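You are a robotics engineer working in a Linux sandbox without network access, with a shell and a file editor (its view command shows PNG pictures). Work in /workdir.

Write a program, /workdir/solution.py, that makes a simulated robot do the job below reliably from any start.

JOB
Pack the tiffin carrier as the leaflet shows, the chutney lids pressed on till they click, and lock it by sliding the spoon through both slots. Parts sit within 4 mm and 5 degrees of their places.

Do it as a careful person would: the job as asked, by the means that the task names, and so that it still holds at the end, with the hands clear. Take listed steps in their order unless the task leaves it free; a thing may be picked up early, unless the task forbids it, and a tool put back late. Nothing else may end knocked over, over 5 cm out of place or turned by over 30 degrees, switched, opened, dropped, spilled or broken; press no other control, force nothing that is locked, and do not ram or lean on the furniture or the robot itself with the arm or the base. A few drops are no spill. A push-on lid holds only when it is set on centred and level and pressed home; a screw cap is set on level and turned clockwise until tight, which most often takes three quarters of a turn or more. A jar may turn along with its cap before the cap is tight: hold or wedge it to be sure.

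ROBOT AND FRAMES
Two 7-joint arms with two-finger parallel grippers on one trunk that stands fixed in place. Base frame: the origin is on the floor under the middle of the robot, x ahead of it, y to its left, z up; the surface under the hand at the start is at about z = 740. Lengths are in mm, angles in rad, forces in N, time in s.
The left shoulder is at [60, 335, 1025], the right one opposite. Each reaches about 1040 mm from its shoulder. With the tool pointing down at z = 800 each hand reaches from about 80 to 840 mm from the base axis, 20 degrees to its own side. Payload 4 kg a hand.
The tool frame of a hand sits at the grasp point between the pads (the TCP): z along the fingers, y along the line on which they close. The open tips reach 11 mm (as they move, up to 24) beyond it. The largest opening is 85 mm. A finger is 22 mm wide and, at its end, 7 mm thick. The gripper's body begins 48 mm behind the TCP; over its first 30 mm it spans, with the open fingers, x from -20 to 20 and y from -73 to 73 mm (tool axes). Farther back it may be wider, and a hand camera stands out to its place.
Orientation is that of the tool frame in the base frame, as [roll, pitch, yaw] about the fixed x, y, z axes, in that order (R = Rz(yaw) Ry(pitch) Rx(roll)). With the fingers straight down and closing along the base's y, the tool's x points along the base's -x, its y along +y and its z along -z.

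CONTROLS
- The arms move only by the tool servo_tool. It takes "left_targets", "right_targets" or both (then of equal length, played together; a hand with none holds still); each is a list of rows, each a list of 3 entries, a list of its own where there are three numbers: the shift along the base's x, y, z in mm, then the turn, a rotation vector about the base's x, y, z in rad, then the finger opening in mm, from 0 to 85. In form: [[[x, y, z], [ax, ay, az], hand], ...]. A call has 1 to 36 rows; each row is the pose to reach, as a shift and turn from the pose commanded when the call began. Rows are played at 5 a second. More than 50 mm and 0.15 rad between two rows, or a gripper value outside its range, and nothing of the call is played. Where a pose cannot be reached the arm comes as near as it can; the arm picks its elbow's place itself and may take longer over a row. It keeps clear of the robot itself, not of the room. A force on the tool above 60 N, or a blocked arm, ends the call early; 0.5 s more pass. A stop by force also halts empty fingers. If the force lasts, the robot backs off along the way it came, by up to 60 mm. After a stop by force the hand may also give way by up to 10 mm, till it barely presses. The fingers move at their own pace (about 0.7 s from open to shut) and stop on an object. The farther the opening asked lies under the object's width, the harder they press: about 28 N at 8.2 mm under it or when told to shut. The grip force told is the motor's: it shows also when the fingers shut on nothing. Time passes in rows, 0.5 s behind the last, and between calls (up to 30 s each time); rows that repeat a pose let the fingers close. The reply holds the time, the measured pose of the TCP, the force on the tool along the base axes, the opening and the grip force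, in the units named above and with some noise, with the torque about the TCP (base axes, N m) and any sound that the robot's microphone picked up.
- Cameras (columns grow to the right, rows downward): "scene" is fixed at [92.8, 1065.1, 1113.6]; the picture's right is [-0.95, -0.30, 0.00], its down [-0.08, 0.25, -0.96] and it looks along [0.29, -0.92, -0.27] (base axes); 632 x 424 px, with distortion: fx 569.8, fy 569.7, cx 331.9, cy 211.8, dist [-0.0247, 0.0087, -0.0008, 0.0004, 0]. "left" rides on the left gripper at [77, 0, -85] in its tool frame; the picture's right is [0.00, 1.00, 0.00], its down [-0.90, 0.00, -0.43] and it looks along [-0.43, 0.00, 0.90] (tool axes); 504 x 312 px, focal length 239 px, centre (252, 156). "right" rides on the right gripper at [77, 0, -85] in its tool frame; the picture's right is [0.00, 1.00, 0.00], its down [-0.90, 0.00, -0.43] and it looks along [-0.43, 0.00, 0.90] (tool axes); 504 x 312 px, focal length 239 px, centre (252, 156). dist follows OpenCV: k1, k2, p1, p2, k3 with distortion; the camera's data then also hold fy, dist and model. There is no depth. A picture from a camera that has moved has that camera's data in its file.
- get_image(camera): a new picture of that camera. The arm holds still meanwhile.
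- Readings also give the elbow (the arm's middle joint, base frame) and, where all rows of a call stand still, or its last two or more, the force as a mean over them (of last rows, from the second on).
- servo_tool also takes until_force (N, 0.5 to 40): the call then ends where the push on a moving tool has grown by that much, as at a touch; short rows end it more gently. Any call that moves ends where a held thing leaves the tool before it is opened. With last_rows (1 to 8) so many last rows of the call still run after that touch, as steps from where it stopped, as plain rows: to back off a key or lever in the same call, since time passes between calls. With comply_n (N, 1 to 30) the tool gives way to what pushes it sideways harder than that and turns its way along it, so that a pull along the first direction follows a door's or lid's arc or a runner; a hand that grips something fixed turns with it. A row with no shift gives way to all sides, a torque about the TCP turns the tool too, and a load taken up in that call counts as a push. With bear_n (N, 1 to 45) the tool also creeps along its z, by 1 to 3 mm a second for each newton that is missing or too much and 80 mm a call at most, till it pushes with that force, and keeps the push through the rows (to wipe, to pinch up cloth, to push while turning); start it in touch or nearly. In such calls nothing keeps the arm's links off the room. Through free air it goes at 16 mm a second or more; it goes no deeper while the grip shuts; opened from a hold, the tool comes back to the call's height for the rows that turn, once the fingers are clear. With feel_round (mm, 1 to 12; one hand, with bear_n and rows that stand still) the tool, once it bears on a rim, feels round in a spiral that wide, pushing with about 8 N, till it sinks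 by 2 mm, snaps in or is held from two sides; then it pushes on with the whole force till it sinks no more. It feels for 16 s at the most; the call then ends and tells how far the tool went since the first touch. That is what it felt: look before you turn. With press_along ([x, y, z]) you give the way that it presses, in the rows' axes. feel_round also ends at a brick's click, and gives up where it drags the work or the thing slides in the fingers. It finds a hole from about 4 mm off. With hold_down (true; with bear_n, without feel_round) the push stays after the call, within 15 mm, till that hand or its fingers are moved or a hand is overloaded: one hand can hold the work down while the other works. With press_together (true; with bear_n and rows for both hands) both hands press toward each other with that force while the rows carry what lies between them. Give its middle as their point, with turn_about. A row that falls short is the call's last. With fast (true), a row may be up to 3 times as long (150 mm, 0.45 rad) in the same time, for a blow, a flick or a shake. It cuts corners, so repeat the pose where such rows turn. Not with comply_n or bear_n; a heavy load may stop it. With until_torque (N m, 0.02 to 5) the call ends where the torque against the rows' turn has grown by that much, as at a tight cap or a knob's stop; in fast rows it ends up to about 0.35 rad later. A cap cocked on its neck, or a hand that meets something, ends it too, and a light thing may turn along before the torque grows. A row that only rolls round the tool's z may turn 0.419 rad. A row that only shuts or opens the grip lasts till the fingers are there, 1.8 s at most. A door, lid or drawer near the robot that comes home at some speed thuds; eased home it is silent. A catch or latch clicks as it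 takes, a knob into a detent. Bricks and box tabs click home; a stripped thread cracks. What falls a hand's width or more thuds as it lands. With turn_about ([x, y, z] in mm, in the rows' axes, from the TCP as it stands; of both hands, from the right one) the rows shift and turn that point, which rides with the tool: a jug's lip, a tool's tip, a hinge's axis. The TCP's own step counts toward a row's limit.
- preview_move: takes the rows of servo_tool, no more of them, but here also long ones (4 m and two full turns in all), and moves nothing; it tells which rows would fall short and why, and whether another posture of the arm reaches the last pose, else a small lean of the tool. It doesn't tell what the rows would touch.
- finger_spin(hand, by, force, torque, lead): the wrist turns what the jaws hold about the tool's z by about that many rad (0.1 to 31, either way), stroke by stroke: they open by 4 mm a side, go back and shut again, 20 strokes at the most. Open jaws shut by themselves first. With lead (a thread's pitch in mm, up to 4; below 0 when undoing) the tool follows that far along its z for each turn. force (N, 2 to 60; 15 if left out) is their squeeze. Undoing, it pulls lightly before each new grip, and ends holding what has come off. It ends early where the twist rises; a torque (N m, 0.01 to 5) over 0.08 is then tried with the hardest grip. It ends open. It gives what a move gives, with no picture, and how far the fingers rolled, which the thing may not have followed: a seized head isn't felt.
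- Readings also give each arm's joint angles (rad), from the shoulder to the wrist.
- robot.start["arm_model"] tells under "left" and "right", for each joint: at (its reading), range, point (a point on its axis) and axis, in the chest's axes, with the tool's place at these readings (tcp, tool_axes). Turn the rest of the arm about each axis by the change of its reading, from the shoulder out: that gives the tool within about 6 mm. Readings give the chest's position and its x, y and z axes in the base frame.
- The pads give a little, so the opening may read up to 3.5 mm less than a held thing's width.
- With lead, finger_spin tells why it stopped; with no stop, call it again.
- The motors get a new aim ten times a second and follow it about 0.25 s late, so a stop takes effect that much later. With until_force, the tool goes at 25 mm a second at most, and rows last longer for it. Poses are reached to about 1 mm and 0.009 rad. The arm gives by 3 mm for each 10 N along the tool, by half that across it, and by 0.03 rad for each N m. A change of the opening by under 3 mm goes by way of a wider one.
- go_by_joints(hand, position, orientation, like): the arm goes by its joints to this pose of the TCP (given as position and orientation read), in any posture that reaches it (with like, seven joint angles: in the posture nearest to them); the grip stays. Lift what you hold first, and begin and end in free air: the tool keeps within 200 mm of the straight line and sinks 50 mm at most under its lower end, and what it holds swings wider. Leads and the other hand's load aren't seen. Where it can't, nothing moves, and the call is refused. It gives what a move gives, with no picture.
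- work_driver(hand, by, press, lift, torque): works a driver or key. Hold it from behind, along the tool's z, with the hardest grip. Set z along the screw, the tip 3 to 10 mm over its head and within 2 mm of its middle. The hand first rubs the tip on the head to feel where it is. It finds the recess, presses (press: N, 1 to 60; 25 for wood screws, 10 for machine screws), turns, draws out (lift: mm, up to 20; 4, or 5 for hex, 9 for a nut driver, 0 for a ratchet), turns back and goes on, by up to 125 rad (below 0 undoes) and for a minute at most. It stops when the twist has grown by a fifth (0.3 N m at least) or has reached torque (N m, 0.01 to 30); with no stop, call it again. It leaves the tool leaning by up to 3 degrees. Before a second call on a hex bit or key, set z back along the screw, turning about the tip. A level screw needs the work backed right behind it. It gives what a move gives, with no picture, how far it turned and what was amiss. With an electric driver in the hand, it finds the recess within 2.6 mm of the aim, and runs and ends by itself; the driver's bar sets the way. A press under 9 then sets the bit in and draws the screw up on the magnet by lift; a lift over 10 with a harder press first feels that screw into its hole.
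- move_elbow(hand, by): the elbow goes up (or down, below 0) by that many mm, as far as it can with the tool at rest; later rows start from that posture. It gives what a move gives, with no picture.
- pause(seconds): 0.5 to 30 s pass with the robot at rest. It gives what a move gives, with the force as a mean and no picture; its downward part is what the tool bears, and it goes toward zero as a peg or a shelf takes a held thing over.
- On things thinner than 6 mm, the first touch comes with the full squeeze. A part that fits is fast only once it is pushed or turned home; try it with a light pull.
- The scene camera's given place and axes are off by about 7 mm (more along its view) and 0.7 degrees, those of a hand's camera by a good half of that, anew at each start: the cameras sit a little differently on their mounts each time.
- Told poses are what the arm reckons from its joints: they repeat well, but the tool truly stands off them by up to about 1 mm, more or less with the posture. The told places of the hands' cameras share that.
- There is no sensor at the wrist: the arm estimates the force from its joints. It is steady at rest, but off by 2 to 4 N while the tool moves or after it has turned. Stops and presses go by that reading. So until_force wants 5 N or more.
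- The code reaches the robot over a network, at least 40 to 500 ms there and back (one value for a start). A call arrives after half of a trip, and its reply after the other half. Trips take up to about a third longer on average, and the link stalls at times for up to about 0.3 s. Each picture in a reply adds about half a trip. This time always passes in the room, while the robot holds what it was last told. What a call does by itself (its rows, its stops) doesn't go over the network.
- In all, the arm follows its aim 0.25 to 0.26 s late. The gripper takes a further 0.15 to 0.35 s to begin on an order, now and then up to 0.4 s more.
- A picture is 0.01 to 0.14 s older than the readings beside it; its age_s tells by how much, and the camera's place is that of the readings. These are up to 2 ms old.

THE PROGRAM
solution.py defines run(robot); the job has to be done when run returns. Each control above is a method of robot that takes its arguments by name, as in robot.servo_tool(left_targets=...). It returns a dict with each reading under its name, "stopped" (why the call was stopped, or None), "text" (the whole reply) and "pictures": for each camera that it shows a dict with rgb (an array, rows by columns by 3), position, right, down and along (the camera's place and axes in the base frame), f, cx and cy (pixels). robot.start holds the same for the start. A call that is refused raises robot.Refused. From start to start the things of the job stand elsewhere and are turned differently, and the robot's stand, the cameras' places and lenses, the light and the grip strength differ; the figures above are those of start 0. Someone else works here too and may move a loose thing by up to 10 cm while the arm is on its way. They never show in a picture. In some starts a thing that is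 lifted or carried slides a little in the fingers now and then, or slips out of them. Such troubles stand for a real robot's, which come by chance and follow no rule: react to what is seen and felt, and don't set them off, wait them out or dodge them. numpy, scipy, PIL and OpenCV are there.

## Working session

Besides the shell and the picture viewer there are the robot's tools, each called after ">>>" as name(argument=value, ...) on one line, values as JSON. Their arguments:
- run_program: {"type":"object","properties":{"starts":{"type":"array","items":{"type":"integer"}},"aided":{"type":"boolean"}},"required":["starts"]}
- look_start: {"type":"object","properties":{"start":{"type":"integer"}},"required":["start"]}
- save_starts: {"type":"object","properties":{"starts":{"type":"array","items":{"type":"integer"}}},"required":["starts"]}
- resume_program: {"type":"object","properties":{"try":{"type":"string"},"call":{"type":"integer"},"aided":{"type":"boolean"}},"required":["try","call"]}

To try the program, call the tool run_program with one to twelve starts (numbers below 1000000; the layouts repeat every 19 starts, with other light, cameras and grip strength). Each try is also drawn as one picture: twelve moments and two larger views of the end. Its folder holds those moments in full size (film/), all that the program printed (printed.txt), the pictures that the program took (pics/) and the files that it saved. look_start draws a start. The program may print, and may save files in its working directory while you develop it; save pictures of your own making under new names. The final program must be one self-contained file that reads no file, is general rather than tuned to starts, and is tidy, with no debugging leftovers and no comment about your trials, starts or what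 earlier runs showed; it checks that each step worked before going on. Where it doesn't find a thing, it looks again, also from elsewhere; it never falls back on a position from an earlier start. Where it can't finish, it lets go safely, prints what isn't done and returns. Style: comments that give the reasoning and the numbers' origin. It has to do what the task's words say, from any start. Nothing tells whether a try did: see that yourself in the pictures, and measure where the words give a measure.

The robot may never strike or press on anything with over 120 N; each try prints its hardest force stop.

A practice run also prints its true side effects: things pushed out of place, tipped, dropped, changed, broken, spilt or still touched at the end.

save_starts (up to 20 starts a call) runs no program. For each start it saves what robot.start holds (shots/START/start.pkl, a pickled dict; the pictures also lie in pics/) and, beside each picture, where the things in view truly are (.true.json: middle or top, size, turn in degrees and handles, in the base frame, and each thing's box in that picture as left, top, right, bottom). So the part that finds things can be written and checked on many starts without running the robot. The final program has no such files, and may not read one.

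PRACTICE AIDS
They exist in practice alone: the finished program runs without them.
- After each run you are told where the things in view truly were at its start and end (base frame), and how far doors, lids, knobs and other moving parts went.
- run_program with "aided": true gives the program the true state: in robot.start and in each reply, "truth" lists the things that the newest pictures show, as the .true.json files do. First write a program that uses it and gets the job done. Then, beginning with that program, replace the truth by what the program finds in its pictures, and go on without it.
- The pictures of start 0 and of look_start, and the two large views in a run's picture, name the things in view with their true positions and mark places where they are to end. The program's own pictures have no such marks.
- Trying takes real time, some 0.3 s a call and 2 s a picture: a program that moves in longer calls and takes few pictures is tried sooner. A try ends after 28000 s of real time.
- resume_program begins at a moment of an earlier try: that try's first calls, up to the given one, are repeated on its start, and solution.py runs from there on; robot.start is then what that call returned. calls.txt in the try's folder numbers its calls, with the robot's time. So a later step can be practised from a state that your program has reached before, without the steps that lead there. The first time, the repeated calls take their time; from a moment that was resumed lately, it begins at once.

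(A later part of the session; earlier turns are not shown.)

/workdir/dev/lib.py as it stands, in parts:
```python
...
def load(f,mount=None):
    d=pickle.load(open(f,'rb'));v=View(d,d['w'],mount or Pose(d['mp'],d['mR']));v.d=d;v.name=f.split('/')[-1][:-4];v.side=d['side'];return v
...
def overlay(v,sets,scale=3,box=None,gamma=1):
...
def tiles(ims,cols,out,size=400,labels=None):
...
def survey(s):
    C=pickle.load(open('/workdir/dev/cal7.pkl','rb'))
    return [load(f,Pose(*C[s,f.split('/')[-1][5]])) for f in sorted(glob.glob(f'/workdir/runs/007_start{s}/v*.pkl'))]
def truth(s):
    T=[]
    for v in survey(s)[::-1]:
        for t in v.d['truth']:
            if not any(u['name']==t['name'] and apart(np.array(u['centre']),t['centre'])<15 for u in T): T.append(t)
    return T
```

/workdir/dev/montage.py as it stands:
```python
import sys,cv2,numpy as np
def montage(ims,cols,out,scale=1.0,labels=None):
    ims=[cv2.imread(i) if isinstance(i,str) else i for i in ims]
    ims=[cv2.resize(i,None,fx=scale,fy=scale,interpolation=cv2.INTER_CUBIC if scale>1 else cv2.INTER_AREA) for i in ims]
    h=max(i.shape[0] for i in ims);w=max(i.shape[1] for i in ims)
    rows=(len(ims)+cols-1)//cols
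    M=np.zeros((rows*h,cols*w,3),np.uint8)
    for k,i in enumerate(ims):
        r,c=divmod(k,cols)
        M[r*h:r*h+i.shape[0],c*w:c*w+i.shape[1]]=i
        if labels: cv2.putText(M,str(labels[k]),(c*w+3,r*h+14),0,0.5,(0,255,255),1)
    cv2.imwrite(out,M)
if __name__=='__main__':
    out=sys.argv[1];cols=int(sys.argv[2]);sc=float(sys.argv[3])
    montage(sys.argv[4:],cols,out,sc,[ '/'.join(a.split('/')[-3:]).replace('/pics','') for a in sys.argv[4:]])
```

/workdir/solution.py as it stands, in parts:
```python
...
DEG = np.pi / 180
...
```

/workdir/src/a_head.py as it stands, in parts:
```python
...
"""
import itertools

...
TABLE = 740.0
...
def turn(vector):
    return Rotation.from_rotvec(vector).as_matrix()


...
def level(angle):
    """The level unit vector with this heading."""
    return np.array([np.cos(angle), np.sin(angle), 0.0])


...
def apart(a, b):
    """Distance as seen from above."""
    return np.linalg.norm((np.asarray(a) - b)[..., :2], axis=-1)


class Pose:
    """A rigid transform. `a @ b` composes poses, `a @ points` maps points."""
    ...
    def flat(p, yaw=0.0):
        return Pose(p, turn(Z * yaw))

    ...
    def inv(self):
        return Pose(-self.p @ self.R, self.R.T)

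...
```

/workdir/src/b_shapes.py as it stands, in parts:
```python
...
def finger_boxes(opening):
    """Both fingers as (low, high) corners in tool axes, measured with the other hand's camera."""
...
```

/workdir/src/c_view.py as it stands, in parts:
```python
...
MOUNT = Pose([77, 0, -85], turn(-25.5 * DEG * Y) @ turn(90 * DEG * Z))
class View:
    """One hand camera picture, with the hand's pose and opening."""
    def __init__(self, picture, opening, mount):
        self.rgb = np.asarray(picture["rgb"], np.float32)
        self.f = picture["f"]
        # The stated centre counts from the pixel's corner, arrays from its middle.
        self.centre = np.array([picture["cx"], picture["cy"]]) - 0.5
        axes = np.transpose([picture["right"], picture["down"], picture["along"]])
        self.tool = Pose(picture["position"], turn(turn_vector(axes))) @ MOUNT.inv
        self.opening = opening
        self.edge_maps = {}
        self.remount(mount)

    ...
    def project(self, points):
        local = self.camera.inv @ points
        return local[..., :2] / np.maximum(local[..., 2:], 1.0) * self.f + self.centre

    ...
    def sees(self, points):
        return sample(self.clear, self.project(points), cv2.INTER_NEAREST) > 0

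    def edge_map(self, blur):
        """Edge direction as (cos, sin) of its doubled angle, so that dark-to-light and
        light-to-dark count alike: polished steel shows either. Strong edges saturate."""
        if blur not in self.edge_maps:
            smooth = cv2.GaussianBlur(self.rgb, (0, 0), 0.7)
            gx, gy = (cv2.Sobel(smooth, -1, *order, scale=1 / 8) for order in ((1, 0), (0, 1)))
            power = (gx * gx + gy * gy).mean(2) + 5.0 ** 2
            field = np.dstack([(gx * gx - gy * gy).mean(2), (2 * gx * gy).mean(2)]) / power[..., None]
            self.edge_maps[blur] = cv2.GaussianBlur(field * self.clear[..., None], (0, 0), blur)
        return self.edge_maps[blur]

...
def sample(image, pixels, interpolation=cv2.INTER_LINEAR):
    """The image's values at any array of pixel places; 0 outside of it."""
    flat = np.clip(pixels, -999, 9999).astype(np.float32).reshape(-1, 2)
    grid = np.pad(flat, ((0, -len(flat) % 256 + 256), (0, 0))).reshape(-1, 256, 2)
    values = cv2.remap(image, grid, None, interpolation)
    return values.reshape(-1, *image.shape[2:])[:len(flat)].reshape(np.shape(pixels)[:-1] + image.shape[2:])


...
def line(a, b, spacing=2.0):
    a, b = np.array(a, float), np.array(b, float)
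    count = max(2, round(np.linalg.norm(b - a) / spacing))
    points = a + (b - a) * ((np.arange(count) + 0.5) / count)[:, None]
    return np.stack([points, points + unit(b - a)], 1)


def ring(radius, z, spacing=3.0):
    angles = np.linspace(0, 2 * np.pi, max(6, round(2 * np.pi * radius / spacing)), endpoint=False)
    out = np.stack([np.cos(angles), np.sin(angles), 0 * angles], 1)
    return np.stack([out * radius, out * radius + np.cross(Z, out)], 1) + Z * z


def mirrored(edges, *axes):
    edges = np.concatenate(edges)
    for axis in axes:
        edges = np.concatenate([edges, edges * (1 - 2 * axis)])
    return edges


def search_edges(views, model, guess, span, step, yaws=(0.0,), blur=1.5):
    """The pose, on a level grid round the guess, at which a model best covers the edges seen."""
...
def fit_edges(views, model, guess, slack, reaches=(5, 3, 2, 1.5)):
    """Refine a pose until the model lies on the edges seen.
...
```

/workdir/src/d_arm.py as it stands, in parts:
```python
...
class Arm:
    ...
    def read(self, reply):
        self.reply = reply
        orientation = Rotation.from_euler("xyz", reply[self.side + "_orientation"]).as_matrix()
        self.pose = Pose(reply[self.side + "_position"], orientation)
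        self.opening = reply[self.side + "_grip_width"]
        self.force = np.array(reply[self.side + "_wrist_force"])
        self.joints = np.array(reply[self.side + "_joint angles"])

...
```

View /workdir/tmp/a.png

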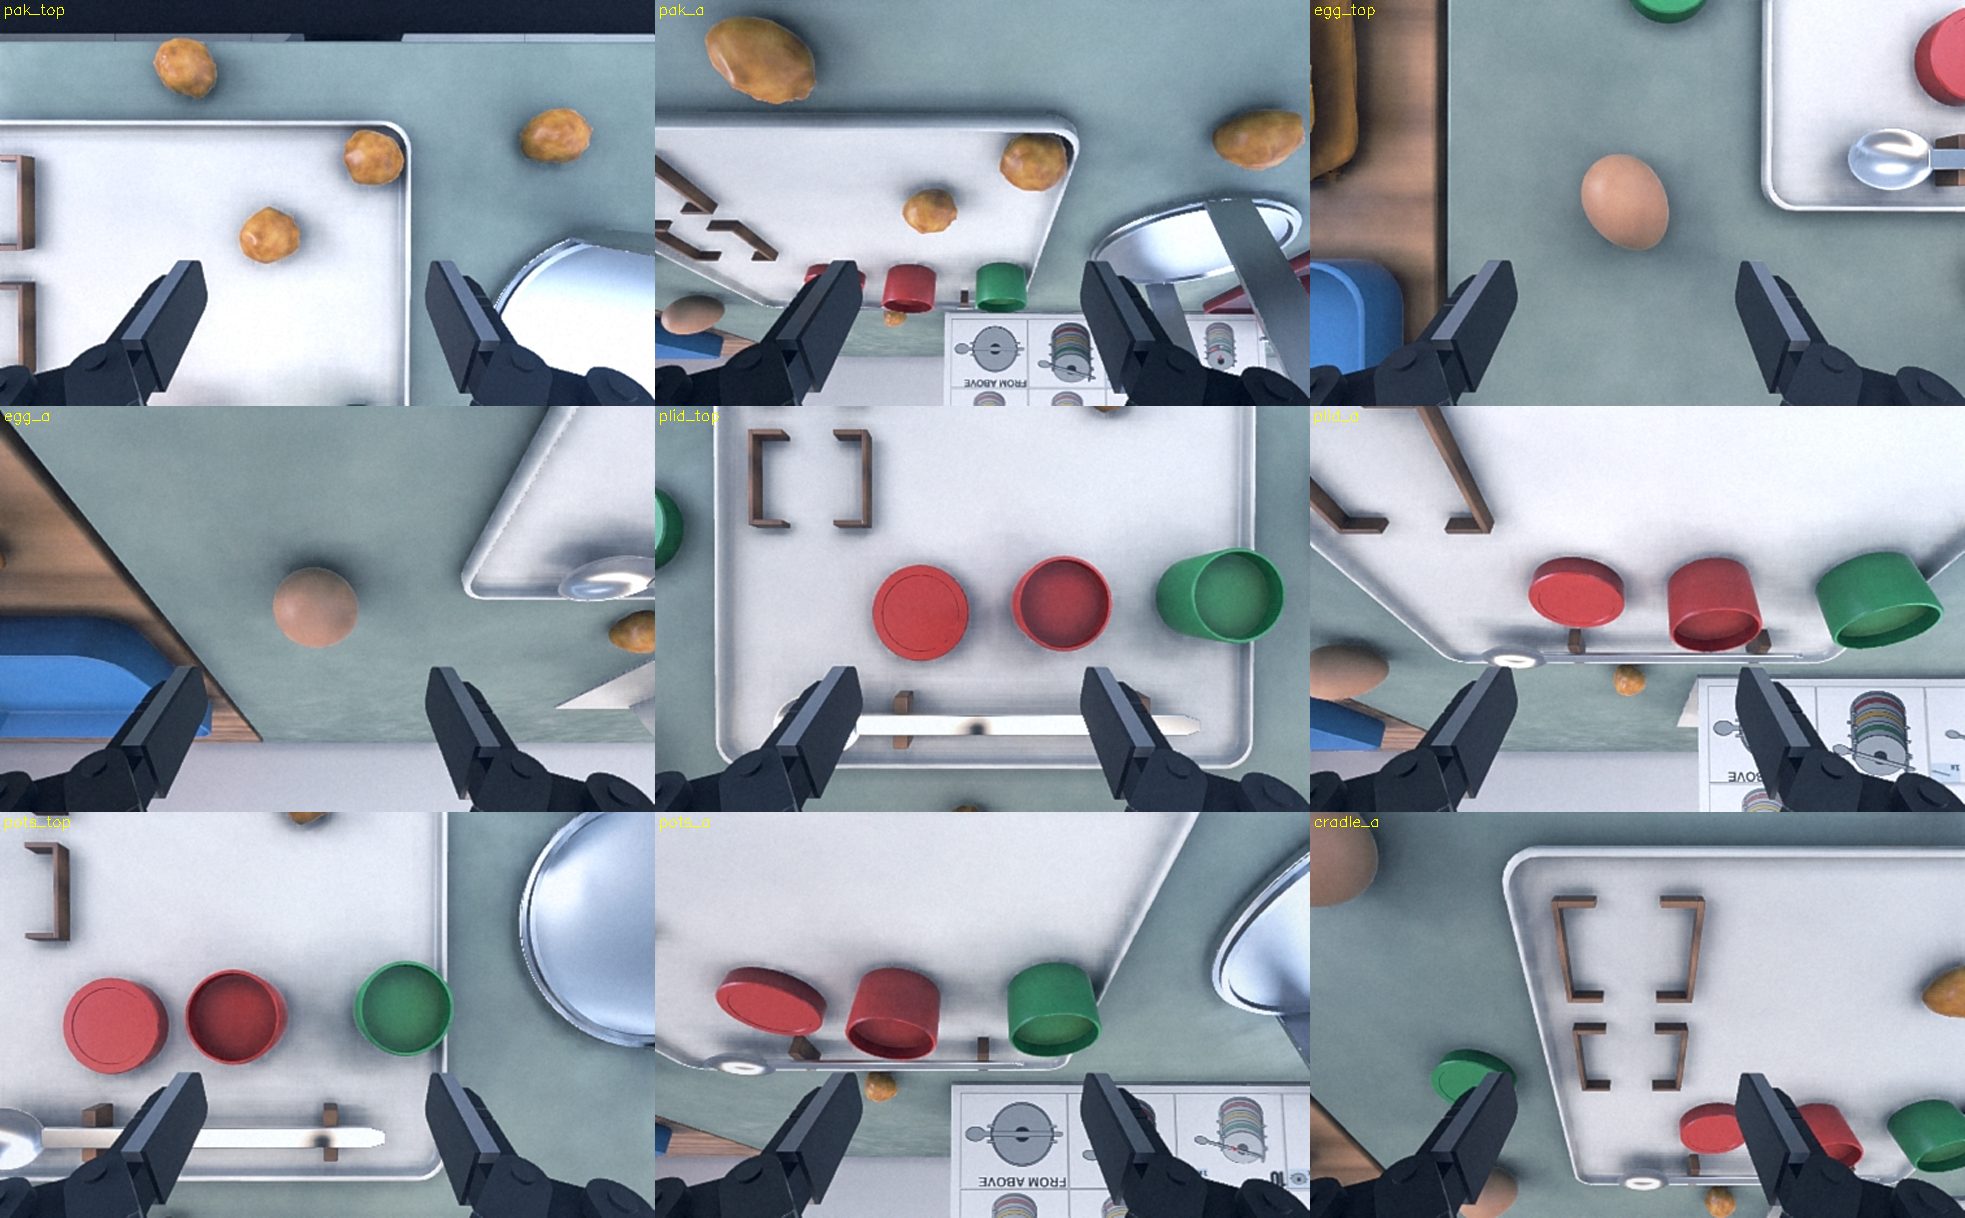

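```bash
cd /workdir && cat >> dev/lib.py <<'EOF'
def ortho(v,P,ra,rb,res,step=10,gamma=1,A=X,B=Y):
    a,b=np.meshgrid(np.arange(ra[0],ra[1]+1e-6,res),np.arange(rb[0],rb[1]+1e-6,res))
    im=sample(v.rgb,v.project(P@(a[...,None]*A+b[...,None]*B)),cv2.INTER_CUBIC)[...,::-1].clip(0,255)
    im=(255*(im/255)**gamma).astype(np.uint8).copy()
    if not step: return im
    ov=im.copy()
    xs=np.arange(np.ceil(ra[0]/step)*step,ra[1],step);ys=np.arange(np.ceil(rb[0]/step)*step,rb[1],step)
    for x in xs: u=int(round((x-ra[0])/res));cv2.line(ov,(u,0),(u,9999),(0,255,255),1)
    for y in ys: u=int(round((y-rb[0])/res));cv2.line(ov,(0,u),(9999,u),(0,255,255),1)
    im=cv2.addWeighted(im,.75,ov,.25,0)
    for x in xs: cv2.putText(im,'%g'%x,(int((x-ra[0])/res)+1,10),0,.33,(0,0,255))
    for y in ys: cv2.putText(im,'%g'%y,(0,int((y-rb[0])/res)-1),0,.33,(0,0,255))
    return im
def old(n,r=3):
    d=pickle.load(open(f'/workdir/runs/00{r}_start0/{n}.pkl','rb'));C=pickle.load(open('/workdir/dev/cal7.pkl','rb'))
    v=View(d,d['w'],MOUNT);return v,C
EOF
cat > dev/t6.py <<'EOF'
exec(open('/workdir/dev/lib.py').read())
ims=[]
for s,k in ((24,10),(27,10)):
    v=survey(s)[k];t=[t for t in truth(s) if 'spoon' in t['name']][0]
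    ims.append(ortho(v,Pose.flat([*t['centre'][:2],756],(t['yaw']+90)*DEG),(-260,50),(-190,150),.4,20))
for s,k in ((24,5),(27,5)):
    v=survey(s)[k];t=[t for t in truth(s) if 'red-b' in t['name']][0]
    ims.append(ortho(v,Pose.flat([*t['centre'][:2],752],(t['yaw']+90)*DEG),(-260,110),(-110,290),.48,20))
tiles(ims,2,'tmp/a.png',850)
EOF
python dev/t6.py
```

```text
(no output)
```

View /workdir/tmp/a.png

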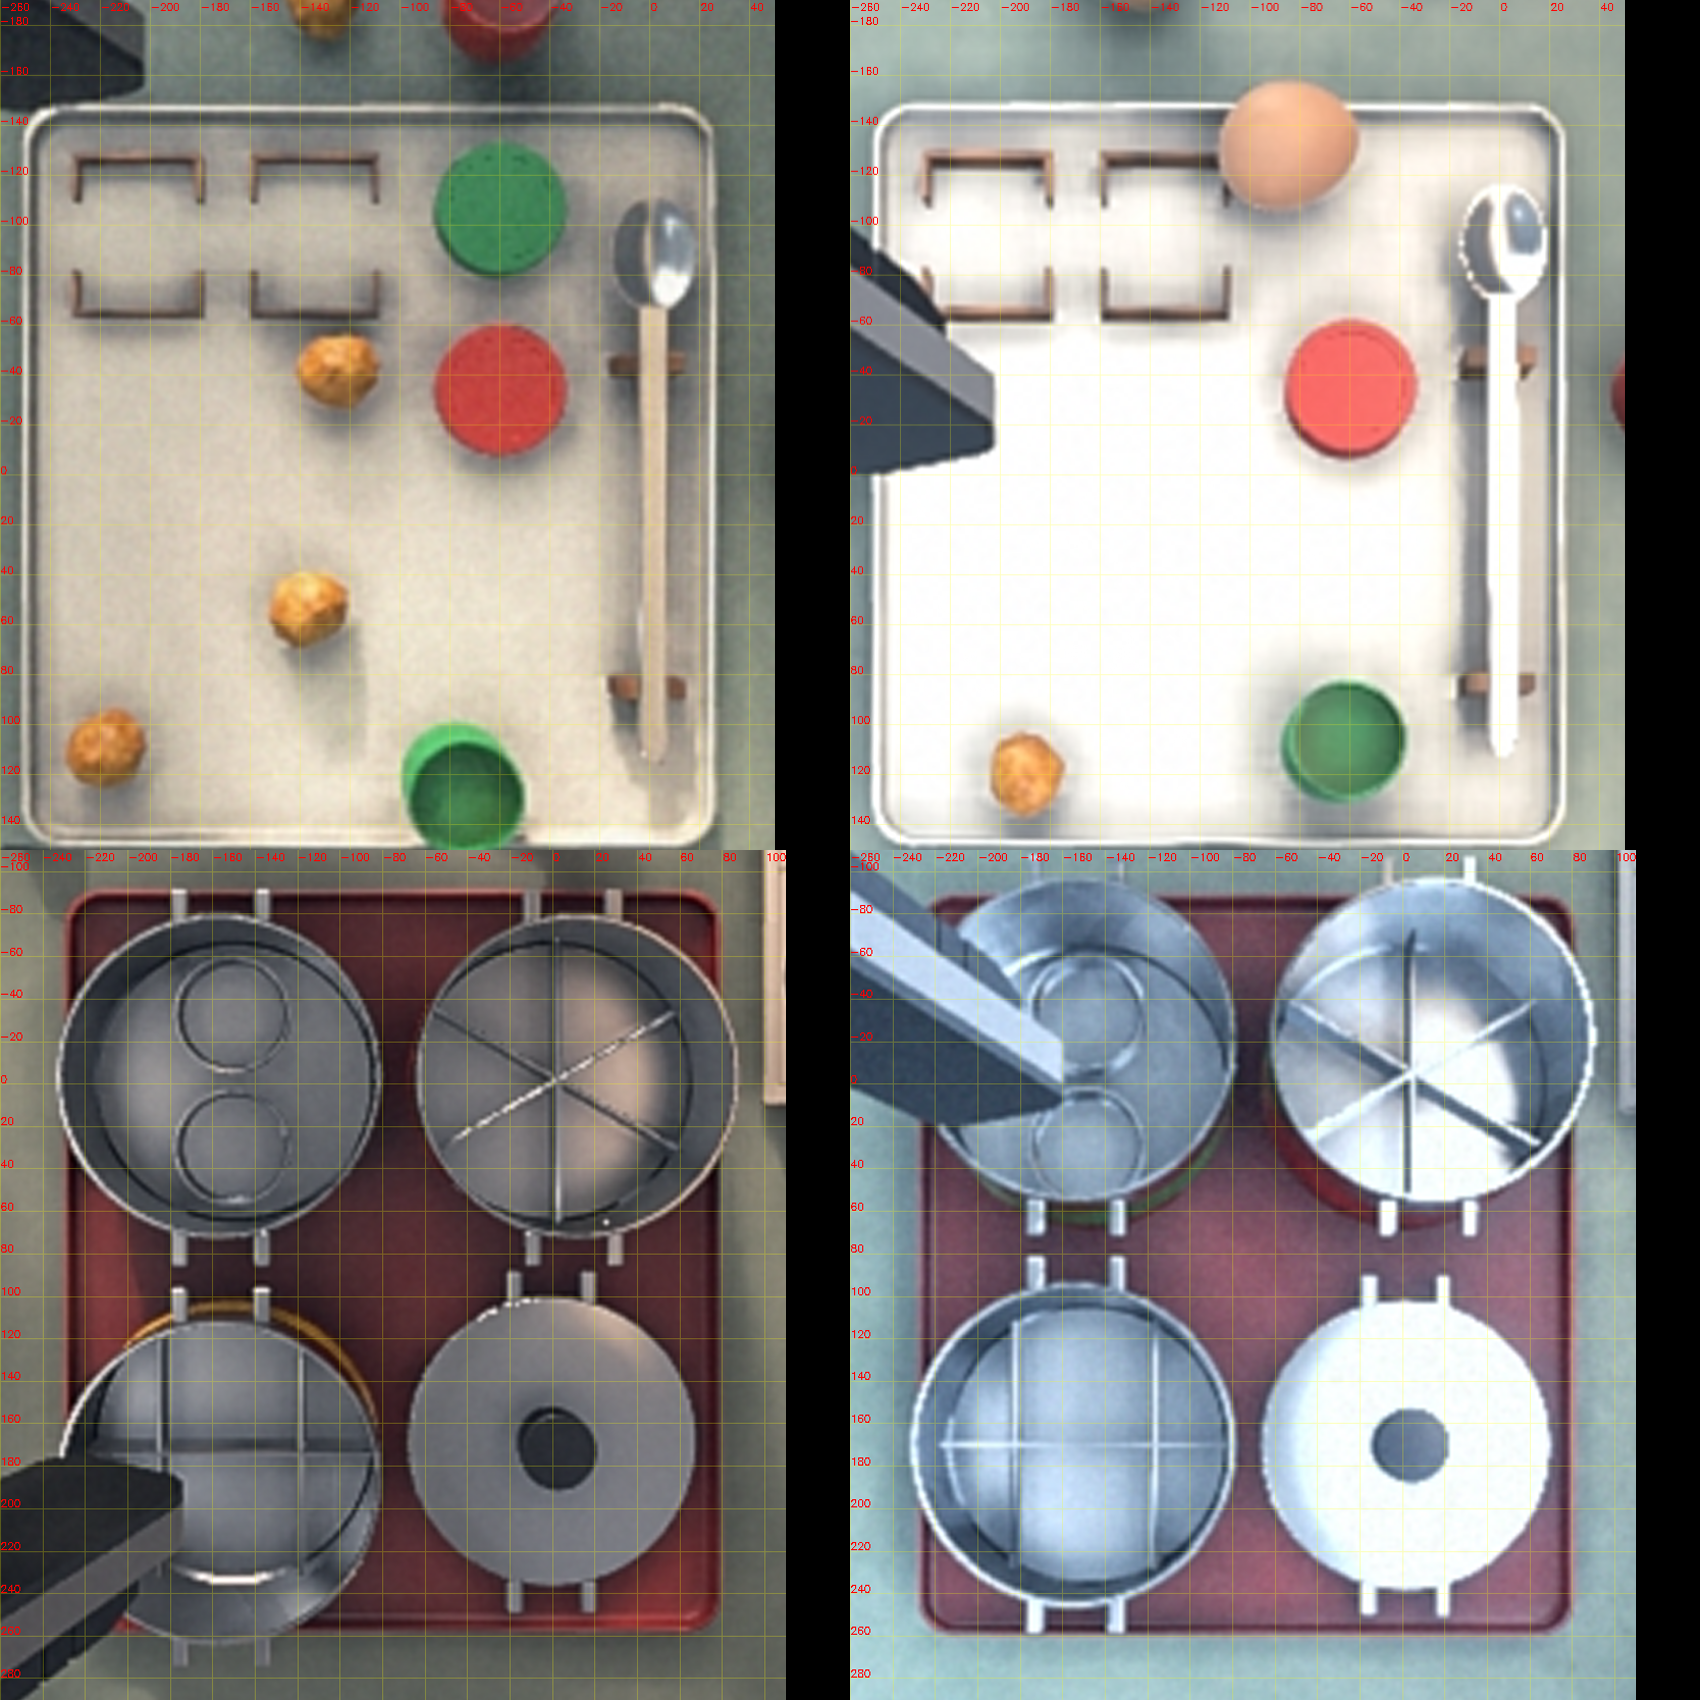

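```bash
cd /workdir && python - <<'EOF'
s=open('dev/lib.py').read()
s=s[:s.index('def old(')]+'''def old(n,h='r',r=3):
    d=pickle.load(open(f'/workdir/runs/00{r}_start0/{n}.pkl','rb'));C=pickle.load(open('/workdir/dev/cal7.pkl','rb'))
    v=View(d,d['w'],Pose(*C[0,h]));v.d=d;return v
'''
open('dev/lib.py','w').write(s)
EOF
cat > dev/t7.py <<'EOF'
exec(open('/workdir/dev/lib.py').read())
T=truth(0)
for t in T: print(t['name'],t['centre'],t['yaw'],t['tilt'])
print([t for t in truth(27) if 'egg' in t['name']])
vs=[old(n) for n in ('cradle_a','cradle_top','plid_a','plid_top','pots_a','pots_top','pak_top','pak_a')]
sp=np.array([t for t in T if 'spoon' in t['name']][0]['centre'])
rim=mirrored([line((a,0,0),(a,130,0),4) for a in (138,135)]+[line((0,b,0),(120,b,0),4) for b in (148,145)],X,Y)
cr=mirrored([line((a,13,0),(a,30,0),2) for a in (26,23)]+[line((0,b,0),(23,b,0),2) for b in (33,30)],X,Y);cr=np.concatenate([cr+35*X,cr-35*X])
for z in range(748,766,2):
    print(z,[ (np.round(p.p-sp,1)[:2],round(s,2)) for p,s in (search_edges(vs,lambda e:rim,Pose([sp[0]-113,sp[1],z]),3,1,blur=.8),search_edges(vs[:4],lambda e:cr,Pose([sp[0]-169.5,sp[1]-95,z]),3,1,blur=.8))])
vl=[old(n,'l',4) for n in ('green_a','green_b','green_top','lid_a','lid_b','lid_c','lid_top','yellow_a','yellow_b')]
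rt=np.array([t for t in T if 'red-b' in t['name']][0]['centre'])
rim=mirrored([line((a,0,0),(a,155,0),4) for a in (154,151)]+[line((0,b,0),(135,b,0),4) for b in (174,171)],X,Y)
for z in range(746,762,2):
    p,s=search_edges(vl,lambda e:rim,Pose([rt[0]-75,rt[1]+85,z]),3,1,blur=.8);print(z,p.p-rt,s)
ims=[]
v=old('pak_top')
for t in T:
    if 'pakoda' in t['name'] and v.sees(np.array(t['centre'])): ims.append(ortho(v,Pose.flat(t['centre'],t['yaw']*DEG),(-25,25),(-25,25),.12,5))
e=[t for t in T if 'egg' in t['name']]
for n in ('egg_top',):
  v=old(n)
  for t in e:
    if v.sees(np.array(t['centre'])): ims.append(ortho(v,Pose.flat(t['centre'],t['yaw']*DEG),(-35,35),(-35,35),.16,5));print(v.camera.p,t)
tiles(ims,3,'tmp/a.png',430)
EOF
python dev/t7.py
```

```text
tiffin frame [383.0, 121.0, 845.0] 9.0 0
red-banded tin [474.0, 320.0, 772.0] -90.0 0
yellow-banded tin [324.0, 490.0, 772.0] -90.0 0
green-banded tin [324.0, 320.0, 772.0] -90.0 0
fried pakoda [249.0, 191.0, 752.0] -59.0 0
fried pakoda [219.0, -120.0, 752.0] 81.0 0
fried pakoda [570.0, -154.0, 752.0] -3.0 0
fried pakoda [313.0, -73.0, 756.0] 120.0 0
fried pakoda [257.0, 85.0, 752.0] 91.0 0
fried pakoda [271.0, -16.0, 756.0] -101.0 0
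hard-boiled egg [526.0, -372.0, 760.0] 33.0 20
hard-boiled egg [247.0, -362.0, 760.0] -73.0 20
mint chutney pot [433.0, -24.0, 760.0] -147.0 0
tomato chutney pot [437.0, -107.0, 760.0] -90.0 0
tiffin lid [474.0, 490.0, 755.0] -90.0 0
locking spoon [501.0, -144.0, 757.0] -90.0 0
[{'name': 'hard-boiled egg', 'centre': [455.0, -406.0, 760.0], 'size': [55.0, 40.0, 40.0], 'yaw': -113.0, 'tilt': 20, 'foot_top_z': [732.0, 788.0]}, {'name': 'hard-boiled egg', 'centre': [516.0, -319.0, 764.0], 'size': [55.0, 40.0, 40.0], 'yaw': -6.0, 'tilt': 1, 'foot_top_z': [744.0, 784.0]}]
748 [(array([-116.,    3.]), np.float64(0.26)), (array([-170.5,  -98. ]), np.float64(0.35))]
750 [(array([-115.,    1.]), np.float64(0.24)), (array([-170.5,  -98. ]), np.float64(0.36))]
752 [(array([-115.,   -3.]), np.float64(0.27)), (array([-170.5,  -97. ]), np.float64(0.38))]
754 [(array([-115.,   -1.]), np.float64(0.26)), (array([-170.5,  -98. ]), np.float64(0.41))]
756 [(array([-114.,   -2.]), np.float64(0.25)), (array([-172.5,  -97. ]), np.float64(0.38))]
758 [(array([-114.,   -1.]), np.float64(0.21)), (array([-171.5,  -98. ]), np.float64(0.33))]
760 [(array([-116.,   -1.]), np.float64(0.18)), (array([-171.5,  -98. ]), np.float64(0.26))]
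762 [(array([-113.,   -1.]), np.float64(0.15)), (array([-171.5,  -98. ]), np.float64(0.22))]
764 [(array([-112.,   -1.]), np.float64(0.13)), (array([-167.5,  -97. ]), np.float64(0.19))]
746 [-75.  86. -26.] 0.18305062398055078
748 [-75.  86. -24.] 0.17608309211355955
750 [-72.  87. -22.] 0.1925867275776426
752 [-72.  86. -20.] 0.1988186249344611
754 [-74.  84. -18.] 0.1883140314174759
756 [-74.  84. -16.] 0.16866569360216313
758 [-75.  84. -14.] 0.1458506739305957
760 [-75.  83. -12.] 0.12355261346404656
[ 523.1  -368.77  924.7 ] {'name': 'hard-boiled egg', 'centre': [526.0, -372.0, 760.0], 'size': [55.0, 40.0, 40.0], 'yaw': 33.0, 'tilt': 20, 'foot_top_z': [732.0, 788.0]}
```

View /workdir/tmp/a.png

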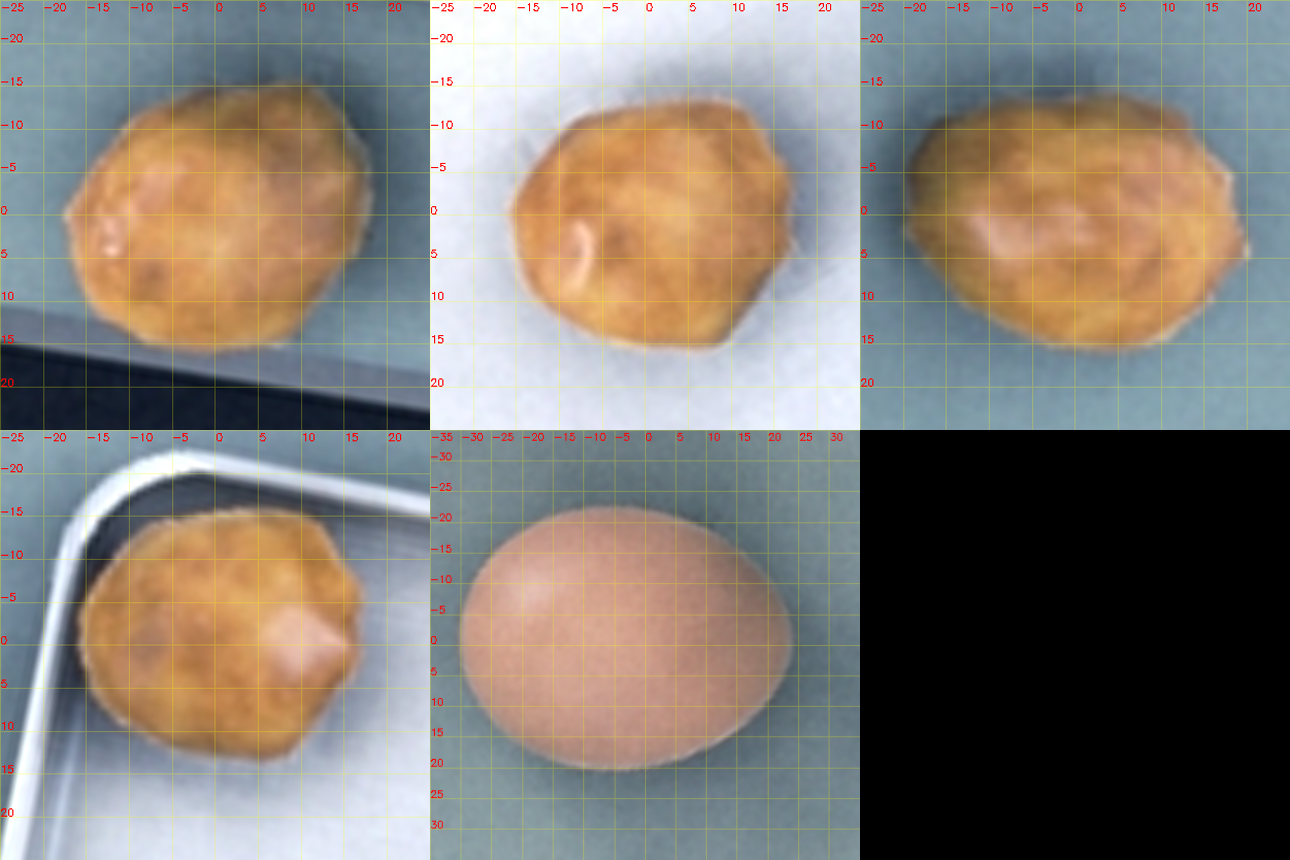

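```bash
cd /workdir && python - <<'EOF'
s=open('src/c_view.py').read()
s=s.replace('''    def edge_map(self, blur):''','''    def chroma(self):
        """Log ratios red/green and green/blue, less those of the greyish background."""
        ratios = -np.diff(np.log(cv2.GaussianBlur(self.rgb, (0, 0), 0.6) + 8), axis=2)
        cast = np.median(ratios[(abs(ratios).max(2) < 0.25) & (self.clear > 0)], axis=0)
        return ratios - np.clip(cast, -0.08, 0.08)

    def tinted(self, tint):
        """This view with, as its first channel, how much of a tint each pixel has (0 to 120)."""
        if tint not in self.tints:
            share = self.chroma() @ [1, 1j] / complex(*tint)
            amount = np.clip(share.real, 0, 1) * np.clip((38 - abs(np.angle(share, deg=True))) / 12, 0, 1)
            amount *= self.rgb.max(2) > 30
            near = cv2.blur(cv2.dilate(amount, np.ones((7, 7))), (3, 3))
            twin = self.tints[tint] = copy.copy(self)
            twin.rgb = np.dstack([120 * amount, 0.25 * self.rgb * near[..., None]]).astype(np.float32)
            twin.edge_maps = {}
        return self.tints[tint]

    def edge_map(self, blur):''')
s=s.replace("        self.edge_maps = {}\n        self.remount","        self.edge_maps, self.tints = {}, {}\n        self.remount")
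s=s.replace('''def mirrored(''','''def silhouette(points):
    """The edge model of a convex thing, given points all over its surface."""
    def model(eye):
        axes = np.linalg.svd((points.mean(0) - eye)[None])[2]
        local = (points - eye) @ axes.T
        flat = (local[:, 1:] / local[:, :1] * np.linalg.norm(eye)).astype(np.float32)
        loop = cv2.convexHull(flat, returnPoints=False).ravel()
        loop = np.r_[loop, loop[0]]
        way = np.r_[0, np.linalg.norm(np.diff(flat[loop], axis=0), axis=1).cumsum()]
        at = np.linspace(0, way[-1], 64, endpoint=False)[:, None] + [0, 1]
        return np.dstack([np.interp(at % way[-1], way, column) for column in points[loop].T])
    return model


def mirrored(''')
open('src/c_view.py','w').write(s)
s=open('src/a_head.py').read()
s=s.replace("import itertools","import copy\nimport itertools")
open('src/a_head.py','w').write(s)
EOF
cat > src/g_colour.py <<'EOF'
# ---------------------------------------------------------------- the coloured parts

TINTS = {"pakoda": (0.42, 0.5), "egg": (0.31, 0.17), "red": (0.75, -0.05), "green": (-0.54, 0.32)}
POT_RADIUS, POT_HEIGHT, CAP_RADIUS, CAP_HEIGHT = 23.0, 32.0, 26.0, 10.0
PAKODA_OUTLINE = [17, 16.5, 15, 15, 16.5, 16, 15, 15, 15, 15, 15, 15.5, 16.5, 15.5, 15, 15, 14.5, 14, 14, 14.5, 16, 17, 17, 17]


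def cylinder(radius, height):
    return np.concatenate([ring(radius, z)[:, 0] for z in np.linspace(0, height, 2 + int(height / 6))])


def pakoda_surface():
    """All pakodas have the same lumpy outline: its radius every 15 degrees. They are 24 high."""
    outline = np.array([level(k * 15 * DEG) * radius for k, radius in enumerate(PAKODA_OUTLINE)])
    return np.concatenate([outline * np.cos(a) + 12 * (1 + np.sin(a)) * Z for a in np.linspace(-1.4, 1.4, 9)])


def egg_surface(L=27.5, W=21, K=0.1, T=20):
    """Pointed end along x, tipped as the egg lies when at rest."""
    along, around = np.meshgrid(np.linspace(0, np.pi, 25), np.linspace(0, 2 * np.pi, 24, endpoint=False))
    radius = W * np.sin(along) * (1 - K * np.cos(along))
    points = np.dstack([L * np.cos(along), radius * np.cos(around), radius * np.sin(around)])
    return Pose(20 * Z, turn(T * DEG * Y)) @ points.reshape(-1, 3)


def find_patches(views, tint, z, smallest, largest):
    """Middles of the patches of a tint, seen on a level plane, whose radius lies in this range."""
    places = np.dstack(np.meshgrid(np.arange(120, 860, 2), np.arange(-620, 760, 2), z)).astype(float)
    amount = sum(sample(view.tinted(tint).rgb[..., 0] * view.clear, view.project(places)) for view in views)
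    count = sum(view.sees(places).astype(int) for view in views)
    mask = (amount > 50 * np.maximum(count, 1)).astype(np.uint8)
    outlines, family = cv2.findContours(mask, cv2.RETR_CCOMP, cv2.CHAIN_APPROX_SIMPLE)
    for k, outline in enumerate(outlines):  # a highlight makes a hole
        if family[0, k, 3] >= 0 and cv2.contourArea(outline) < 500:
            cv2.drawContours(mask, outlines, k, 1, -1)
    radius = 2 * cv2.GaussianBlur(cv2.distanceTransform(mask, cv2.DIST_L2, 5), (0, 0), 1)
    peaks = (radius == cv2.dilate(radius, np.ones((19, 19)))) & (radius > smallest) & (radius < largest)
    return places[peaks]


EOF
cat > dev/t8.py <<'EOF'
exec(open('/workdir/dev/lib.py').read())
K={'pakoda':('pakoda',pakoda_surface(),'pakoda',15),'egg':('egg',egg_surface(),'egg',21),'red pot':('red',cylinder(23,32),'tomato',23),'green pot':('green',cylinder(23,32),'mint',23),'red cap':('red',cylinder(26,10),'tomato',26),'green cap':('green',cylinder(26,10),'mint',26)}
for s in map(int,sys.argv[1:]):
    vs=survey(s);vs=[vs[k] for k in (4,5,10,11)];T=truth(s)
    for name,(tint,P,tn,r) in K.items():
        t0=time.time();h=P[:,2].max();model=silhouette(P);out=[]
        for c in find_patches(vs,TINTS[tint],TABLE+2+h/2,r*.55,r*1.3):
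            near=[v for v in vs if v.sees(ring(r,0)[:,0]+c).mean()>.7]
            if not near: continue
            tv=[v.tinted(TINTS[tint]) for v in near]
            p,sc=search_edges(tv,model,Pose([*c[:2],TABLE+2]),8,2,np.arange(0,360,20)*DEG if name=='egg' else (0,),1.2)
            q,fit=fit_edges(tv,model,p,[5,5,2,.001,.001,.3 if name=='egg' else .001],(3,2,1.5))
            ch=np.median(np.concatenate([sample(v.chroma(),v.project(q@(ring(r*.7,h*.7)[:,0]))) for v in near]),0)
            t=min([t for t in T if tn in t['name']],key=lambda t:apart(q.p,t['centre']));d=apart(q.p,t['centre'])
            e=Pose.flat(t['centre'],t['yaw']*DEG).inv@q
            out.append((sc,f"{'*' if d<8 else ''}{sc:.2f}/{fit:.2f}/{len(near)}"+(f"{ch}" if d>8 else '')+(f" {e.p[:2]} {e.yaw/DEG:.0f}" if name=='egg' and d<8 else '')))
        print(s,name,' '.join(o for _,o in sorted(out,reverse=True)[:8 if name=='pakoda' else 4]),f'n={len(out)} {time.time()-t0:.1f}s')
EOF
python dev/t8.py 0 21 24 25 27 29 31 35
```

```text
0 pakoda *0.72/0.86/1 *0.70/0.91/3 *0.68/0.84/1 *0.67/0.78/1 *0.63/0.81/1 *0.50/0.64/2 0.27/0.53/2[0.34 0.17] 0.21/0.42/1[0.31 0.14] n=10 0.6s
0 egg *0.78/1.00/2 [-1.73 -0.61] 4 *0.78/1.00/1 [ 1.77 -1.05] -3 0.55/0.97/1[0.19 0.09] 0.48/0.61/1[0.22 0.1 ] n=20 1.4s
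0 red pot *0.78/0.70/3 0.60/0.62/3[ 0.91 -0.05] 0.25/0.43/3[ 0.51 -0.17] 0.17/0.54/2[ 0.48 -0.14] n=8 0.9s
0 green pot *0.71/0.76/3 0.59/0.60/2[-0.67  0.32] n=2 0.5s
0 red cap 0.78/0.99/3[ 0.92 -0.04] *0.60/0.60/3 0.29/0.49/3[ 0.47 -0.16] 0.20/0.47/2[ 0.44 -0.14] n=9 0.8s
0 green cap 0.80/0.96/2[-0.67  0.32] *0.56/0.57/3 n=2 0.2s
21 pakoda *0.70/0.86/4 *0.70/0.85/3 *0.66/0.69/1 *0.66/0.88/3 *0.62/0.69/1 *0.58/0.68/2 0.23/0.43/4[0.33 0.16] 0.22/0.42/3[0.3  0.16] n=11 1.0s
21 egg *0.72/0.90/3 [-0.14  1.45] 6 *0.64/0.83/4 [0.11 1.63] 7 0.40/0.63/3[ 0.97 -0.02] 0.39/0.46/3[0.12 0.05] n=10 1.3s
21 red pot 0.55/0.53/3[ 0.97 -0.02] 0.26/0.42/2[ 0.56 -0.15] 0.23/0.52/1[ 0.51 -0.11] 0.18/0.38/2[ 0.56 -0.16] n=9 0.8s
21 green pot *0.69/0.73/2 0.45/0.57/3[-0.69  0.33] n=2 0.5s
21 red cap 0.77/1.00/3[ 0.97 -0.02] 0.27/0.44/3[ 0.58 -0.17] 0.26/0.48/1[ 0.56 -0.13] 0.26/0.48/1[ 0.5  -0.11] n=8 0.5s
21 green cap 0.72/0.89/3[-0.71  0.34] *0.70/0.76/2 n=2 0.3s
24 pakoda *0.72/0.94/3 *0.70/0.90/4 *0.68/0.89/1 *0.68/0.88/3 *0.67/0.90/3 *0.63/0.73/3 0.28/0.43/3[0.33 0.25] 0.09/0.39/2[ 0.04 -0.12] n=8 0.9s
24 egg *0.78/0.90/3 [ 0.32 -2.75] 2 *0.72/1.00/2 [-0.09  0.89] 2 0.42/0.66/1[0.15 0.13] 0.42/0.73/3[ 1.01 -0.02] n=15 1.8s
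24 red pot *0.75/0.80/3 0.62/0.58/3[ 1.02 -0.02] 0.19/0.45/1[ 0.51 -0.16] 0.18/0.27/3[ 0.44 -0.13] n=9 1.3s
24 green pot *0.68/0.73/4 0.62/0.61/3[-0.62  0.32] n=2 0.6s
24 red cap 0.69/0.98/3[ 1.02 -0.03] *0.57/0.71/3 0.29/0.43/2[ 0.5  -0.17] 0.24/0.45/1[ 0.69 -0.12] n=7 0.5s
24 green cap 0.74/0.91/3[-0.62  0.32] *0.47/0.60/4 n=2 0.3s
25 pakoda *0.72/0.96/3 *0.70/0.75/3 *0.70/0.72/3 *0.65/0.66/4 *0.65/0.68/3 *0.63/0.78/4 0.21/0.42/3[0.28 0.17] 0.21/0.22/3[0.32 0.19] n=10 1.0s
25 egg *0.77/0.89/3 [0.22 0.18] 1 *0.67/0.84/3 [0.33 0.47] -4 0.52/0.69/3[0.8  0.02] 0.46/0.57/3[0.16 0.07] n=10 1.6s
25 red pot *0.69/0.88/3 0.65/0.64/3[0.81 0.02] 0.26/0.33/1[ 0.5  -0.11] 0.23/0.47/3[ 0.47 -0.16] n=10 1.0s
25 green pot *0.68/0.90/2 0.62/0.66/3[-0.43  0.34] n=2 0.5s
25 red cap 0.74/1.00/3[0.82 0.02] *0.61/0.57/3 0.31/0.50/1[ 0.49 -0.11] 0.29/0.38/3[ 0.43 -0.15] n=9 0.4s
25 green cap 0.74/0.99/3[-0.43  0.34] *0.57/0.80/2 n=2 0.2s
27 pakoda *0.70/0.89/1 *0.68/0.79/2 *0.67/0.77/2 *0.66/0.80/4 *0.66/0.84/1 *0.63/0.65/4 0.24/0.45/2[0.31 0.17] 0.22/0.35/2[0.35 0.18] n=9 0.7s
27 egg *0.79/1.00/2 [-0.82 -0.66] 1 *0.72/0.88/2 [-0.69 -0.8 ] -5 0.53/0.82/3[0.77 0.01] 0.51/0.74/2[0.14 0.07] n=10 1.4s
27 red pot *0.76/0.68/3 0.61/0.63/3[0.84 0.  ] 0.30/0.66/1[ 0.35 -0.18] 0.12/0.25/2[ 0.47 -0.11] n=9 0.9s
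27 green pot *0.58/0.60/3 0.56/0.54/2[-0.42  0.33] n=2 0.5s
27 red cap 0.74/0.81/3[0.84 0.  ] *0.59/0.55/3 0.29/0.59/1[ 0.35 -0.18] 0.26/0.52/2[ 0.36 -0.12] n=7 0.6s
27 green cap 0.76/1.00/2[-0.44  0.33] *0.45/0.67/3 n=2 0.3s
29 pakoda *0.69/0.88/2 *0.68/0.81/1 *0.65/0.65/3 *0.65/0.72/3 *0.61/0.65/3 *0.49/0.74/4 0.20/0.31/3[0.35 0.18] 0.19/0.35/3[0.32 0.15] n=11 0.8s
29 egg *0.74/0.81/3 [-0.28 -0.17] -4 *0.68/0.66/2 [0.6  1.63] -180 0.44/0.54/2[0.21 0.13] 0.39/0.63/3[0.19 0.07] n=9 2.2s
29 red pot *0.66/0.78/3 0.61/0.52/3[ 0.92 -0.  ] 0.24/0.41/1[ 0.51 -0.12] 0.20/0.34/3[ 0.39 -0.15] n=11 1.0s
29 green pot *0.59/0.54/4 0.50/0.48/3[-0.58  0.31] n=2 0.5s
29 red cap 0.74/0.79/3[ 0.92 -0.01] *0.55/0.66/2 0.26/0.27/1[ 0.51 -0.12] 0.24/0.41/1[ 0.4  -0.12] n=8 0.4s
29 green cap 0.74/0.72/3[-0.58  0.31] *0.44/0.52/4 n=2 0.2s
31 pakoda *0.72/0.93/2 *0.69/0.92/3 *0.66/0.64/1 *0.64/0.75/1 *0.59/0.67/4 *0.56/1.00/1 0.28/0.53/1[0.32 0.15] 0.27/0.45/1[0.37 0.17] n=11 0.7s
31 egg *0.76/1.00/1 [1.79 1.2 ] -8 *0.58/0.91/3 [ 0.72 -2.95] -0 0.48/0.61/2[0.21 0.11] 0.43/0.73/1[0.18 0.15] n=12 1.4s
31 red pot *0.79/0.84/2 0.58/0.61/3[ 0.9  -0.02] 0.26/0.47/1[ 0.46 -0.13] 0.25/0.49/3[ 0.53 -0.16] n=11 1.0s
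31 green pot *0.78/0.70/3 0.60/0.63/3[-0.58  0.32] n=2 0.6s
31 red cap 0.78/1.00/3[ 0.9  -0.02] *0.60/0.59/3 0.31/0.51/3[ 0.54 -0.16] 0.30/0.42/1[ 0.48 -0.12] n=10 0.6s
31 green cap 0.80/1.00/3[-0.57  0.32] *0.63/0.70/3 n=2 0.2s
35 pakoda *0.74/0.95/2 *0.71/0.91/1 *0.71/0.80/2 *0.69/0.83/1 *0.68/0.73/3 *0.67/0.73/4 0.27/0.50/1[0.33 0.15] n=7 0.6s
35 egg *0.79/1.00/1 [-2.4   1.12] 6 *0.77/0.86/1 [-1.31 -0.28] -4 0.42/0.58/2[0.09 0.06] 0.42/0.45/3[0.1  0.05] n=9 1.1s
35 red pot *0.75/0.70/1 0.56/0.66/3[ 0.92 -0.05] 0.26/0.38/3[ 0.55 -0.15] 0.18/0.41/2[ 0.53 -0.11] n=9 0.9s
35 green pot *0.74/0.58/3 0.57/0.65/3[-0.6   0.32] n=2 0.4s
35 red cap 0.74/0.99/3[ 0.92 -0.05] *0.40/0.74/2 0.30/0.44/3[ 0.53 -0.13] 0.28/0.47/2[ 0.5  -0.11] n=10 0.7s
35 green cap 0.71/0.93/3[-0.6   0.33] *0.55/0.53/3 n=2 0.3s
```

```bash
cd /workdir && cat > dev/t9.py <<'EOF'
exec(open('/workdir/dev/lib.py').read())
BODY=np.array([((-30,-42,-100),(30,42,-47)),((-56,-14,-122),(-30,14,-82)),((63,-15,-116),(100,15,-82)),((30,-15,-128),(70,15,-104)),((0,-47,-168),(78,47,-137))],float)
def wire(b):
    lo,hi=b;c=np.array(list(itertools.product(*zip(lo,hi))))
    return np.concatenate([line(p,q,2)[:,0] for p,q in itertools.combinations(c,2) if (p!=q).sum()==1])
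ims=[]
for n in ('hand0_30','hand45_30','hand90_30','hand90_85','hand135_85','hand180_85'):
    v=old(n,'r',4);T=Pose(v.d['lp']+np.array([1.4,.8,-.4]),v.d['lR']);w=float(n.split('_')[1])
    cyl=np.concatenate([ring(38,-100),ring(38,-128),ring(46,-130),ring(46,-200),ring(46,-300)])[:,0]
    ims.append(overlay(v,[T@np.concatenate([wire(b) for b in finger_boxes(w)]),T@np.concatenate([wire(b) for b in BODY]),T@cyl],3,'auto',.55))
tiles(ims,3,'tmp/a.png',(620,800))
EOF
python dev/t9.py
```

```text
(no output)
```

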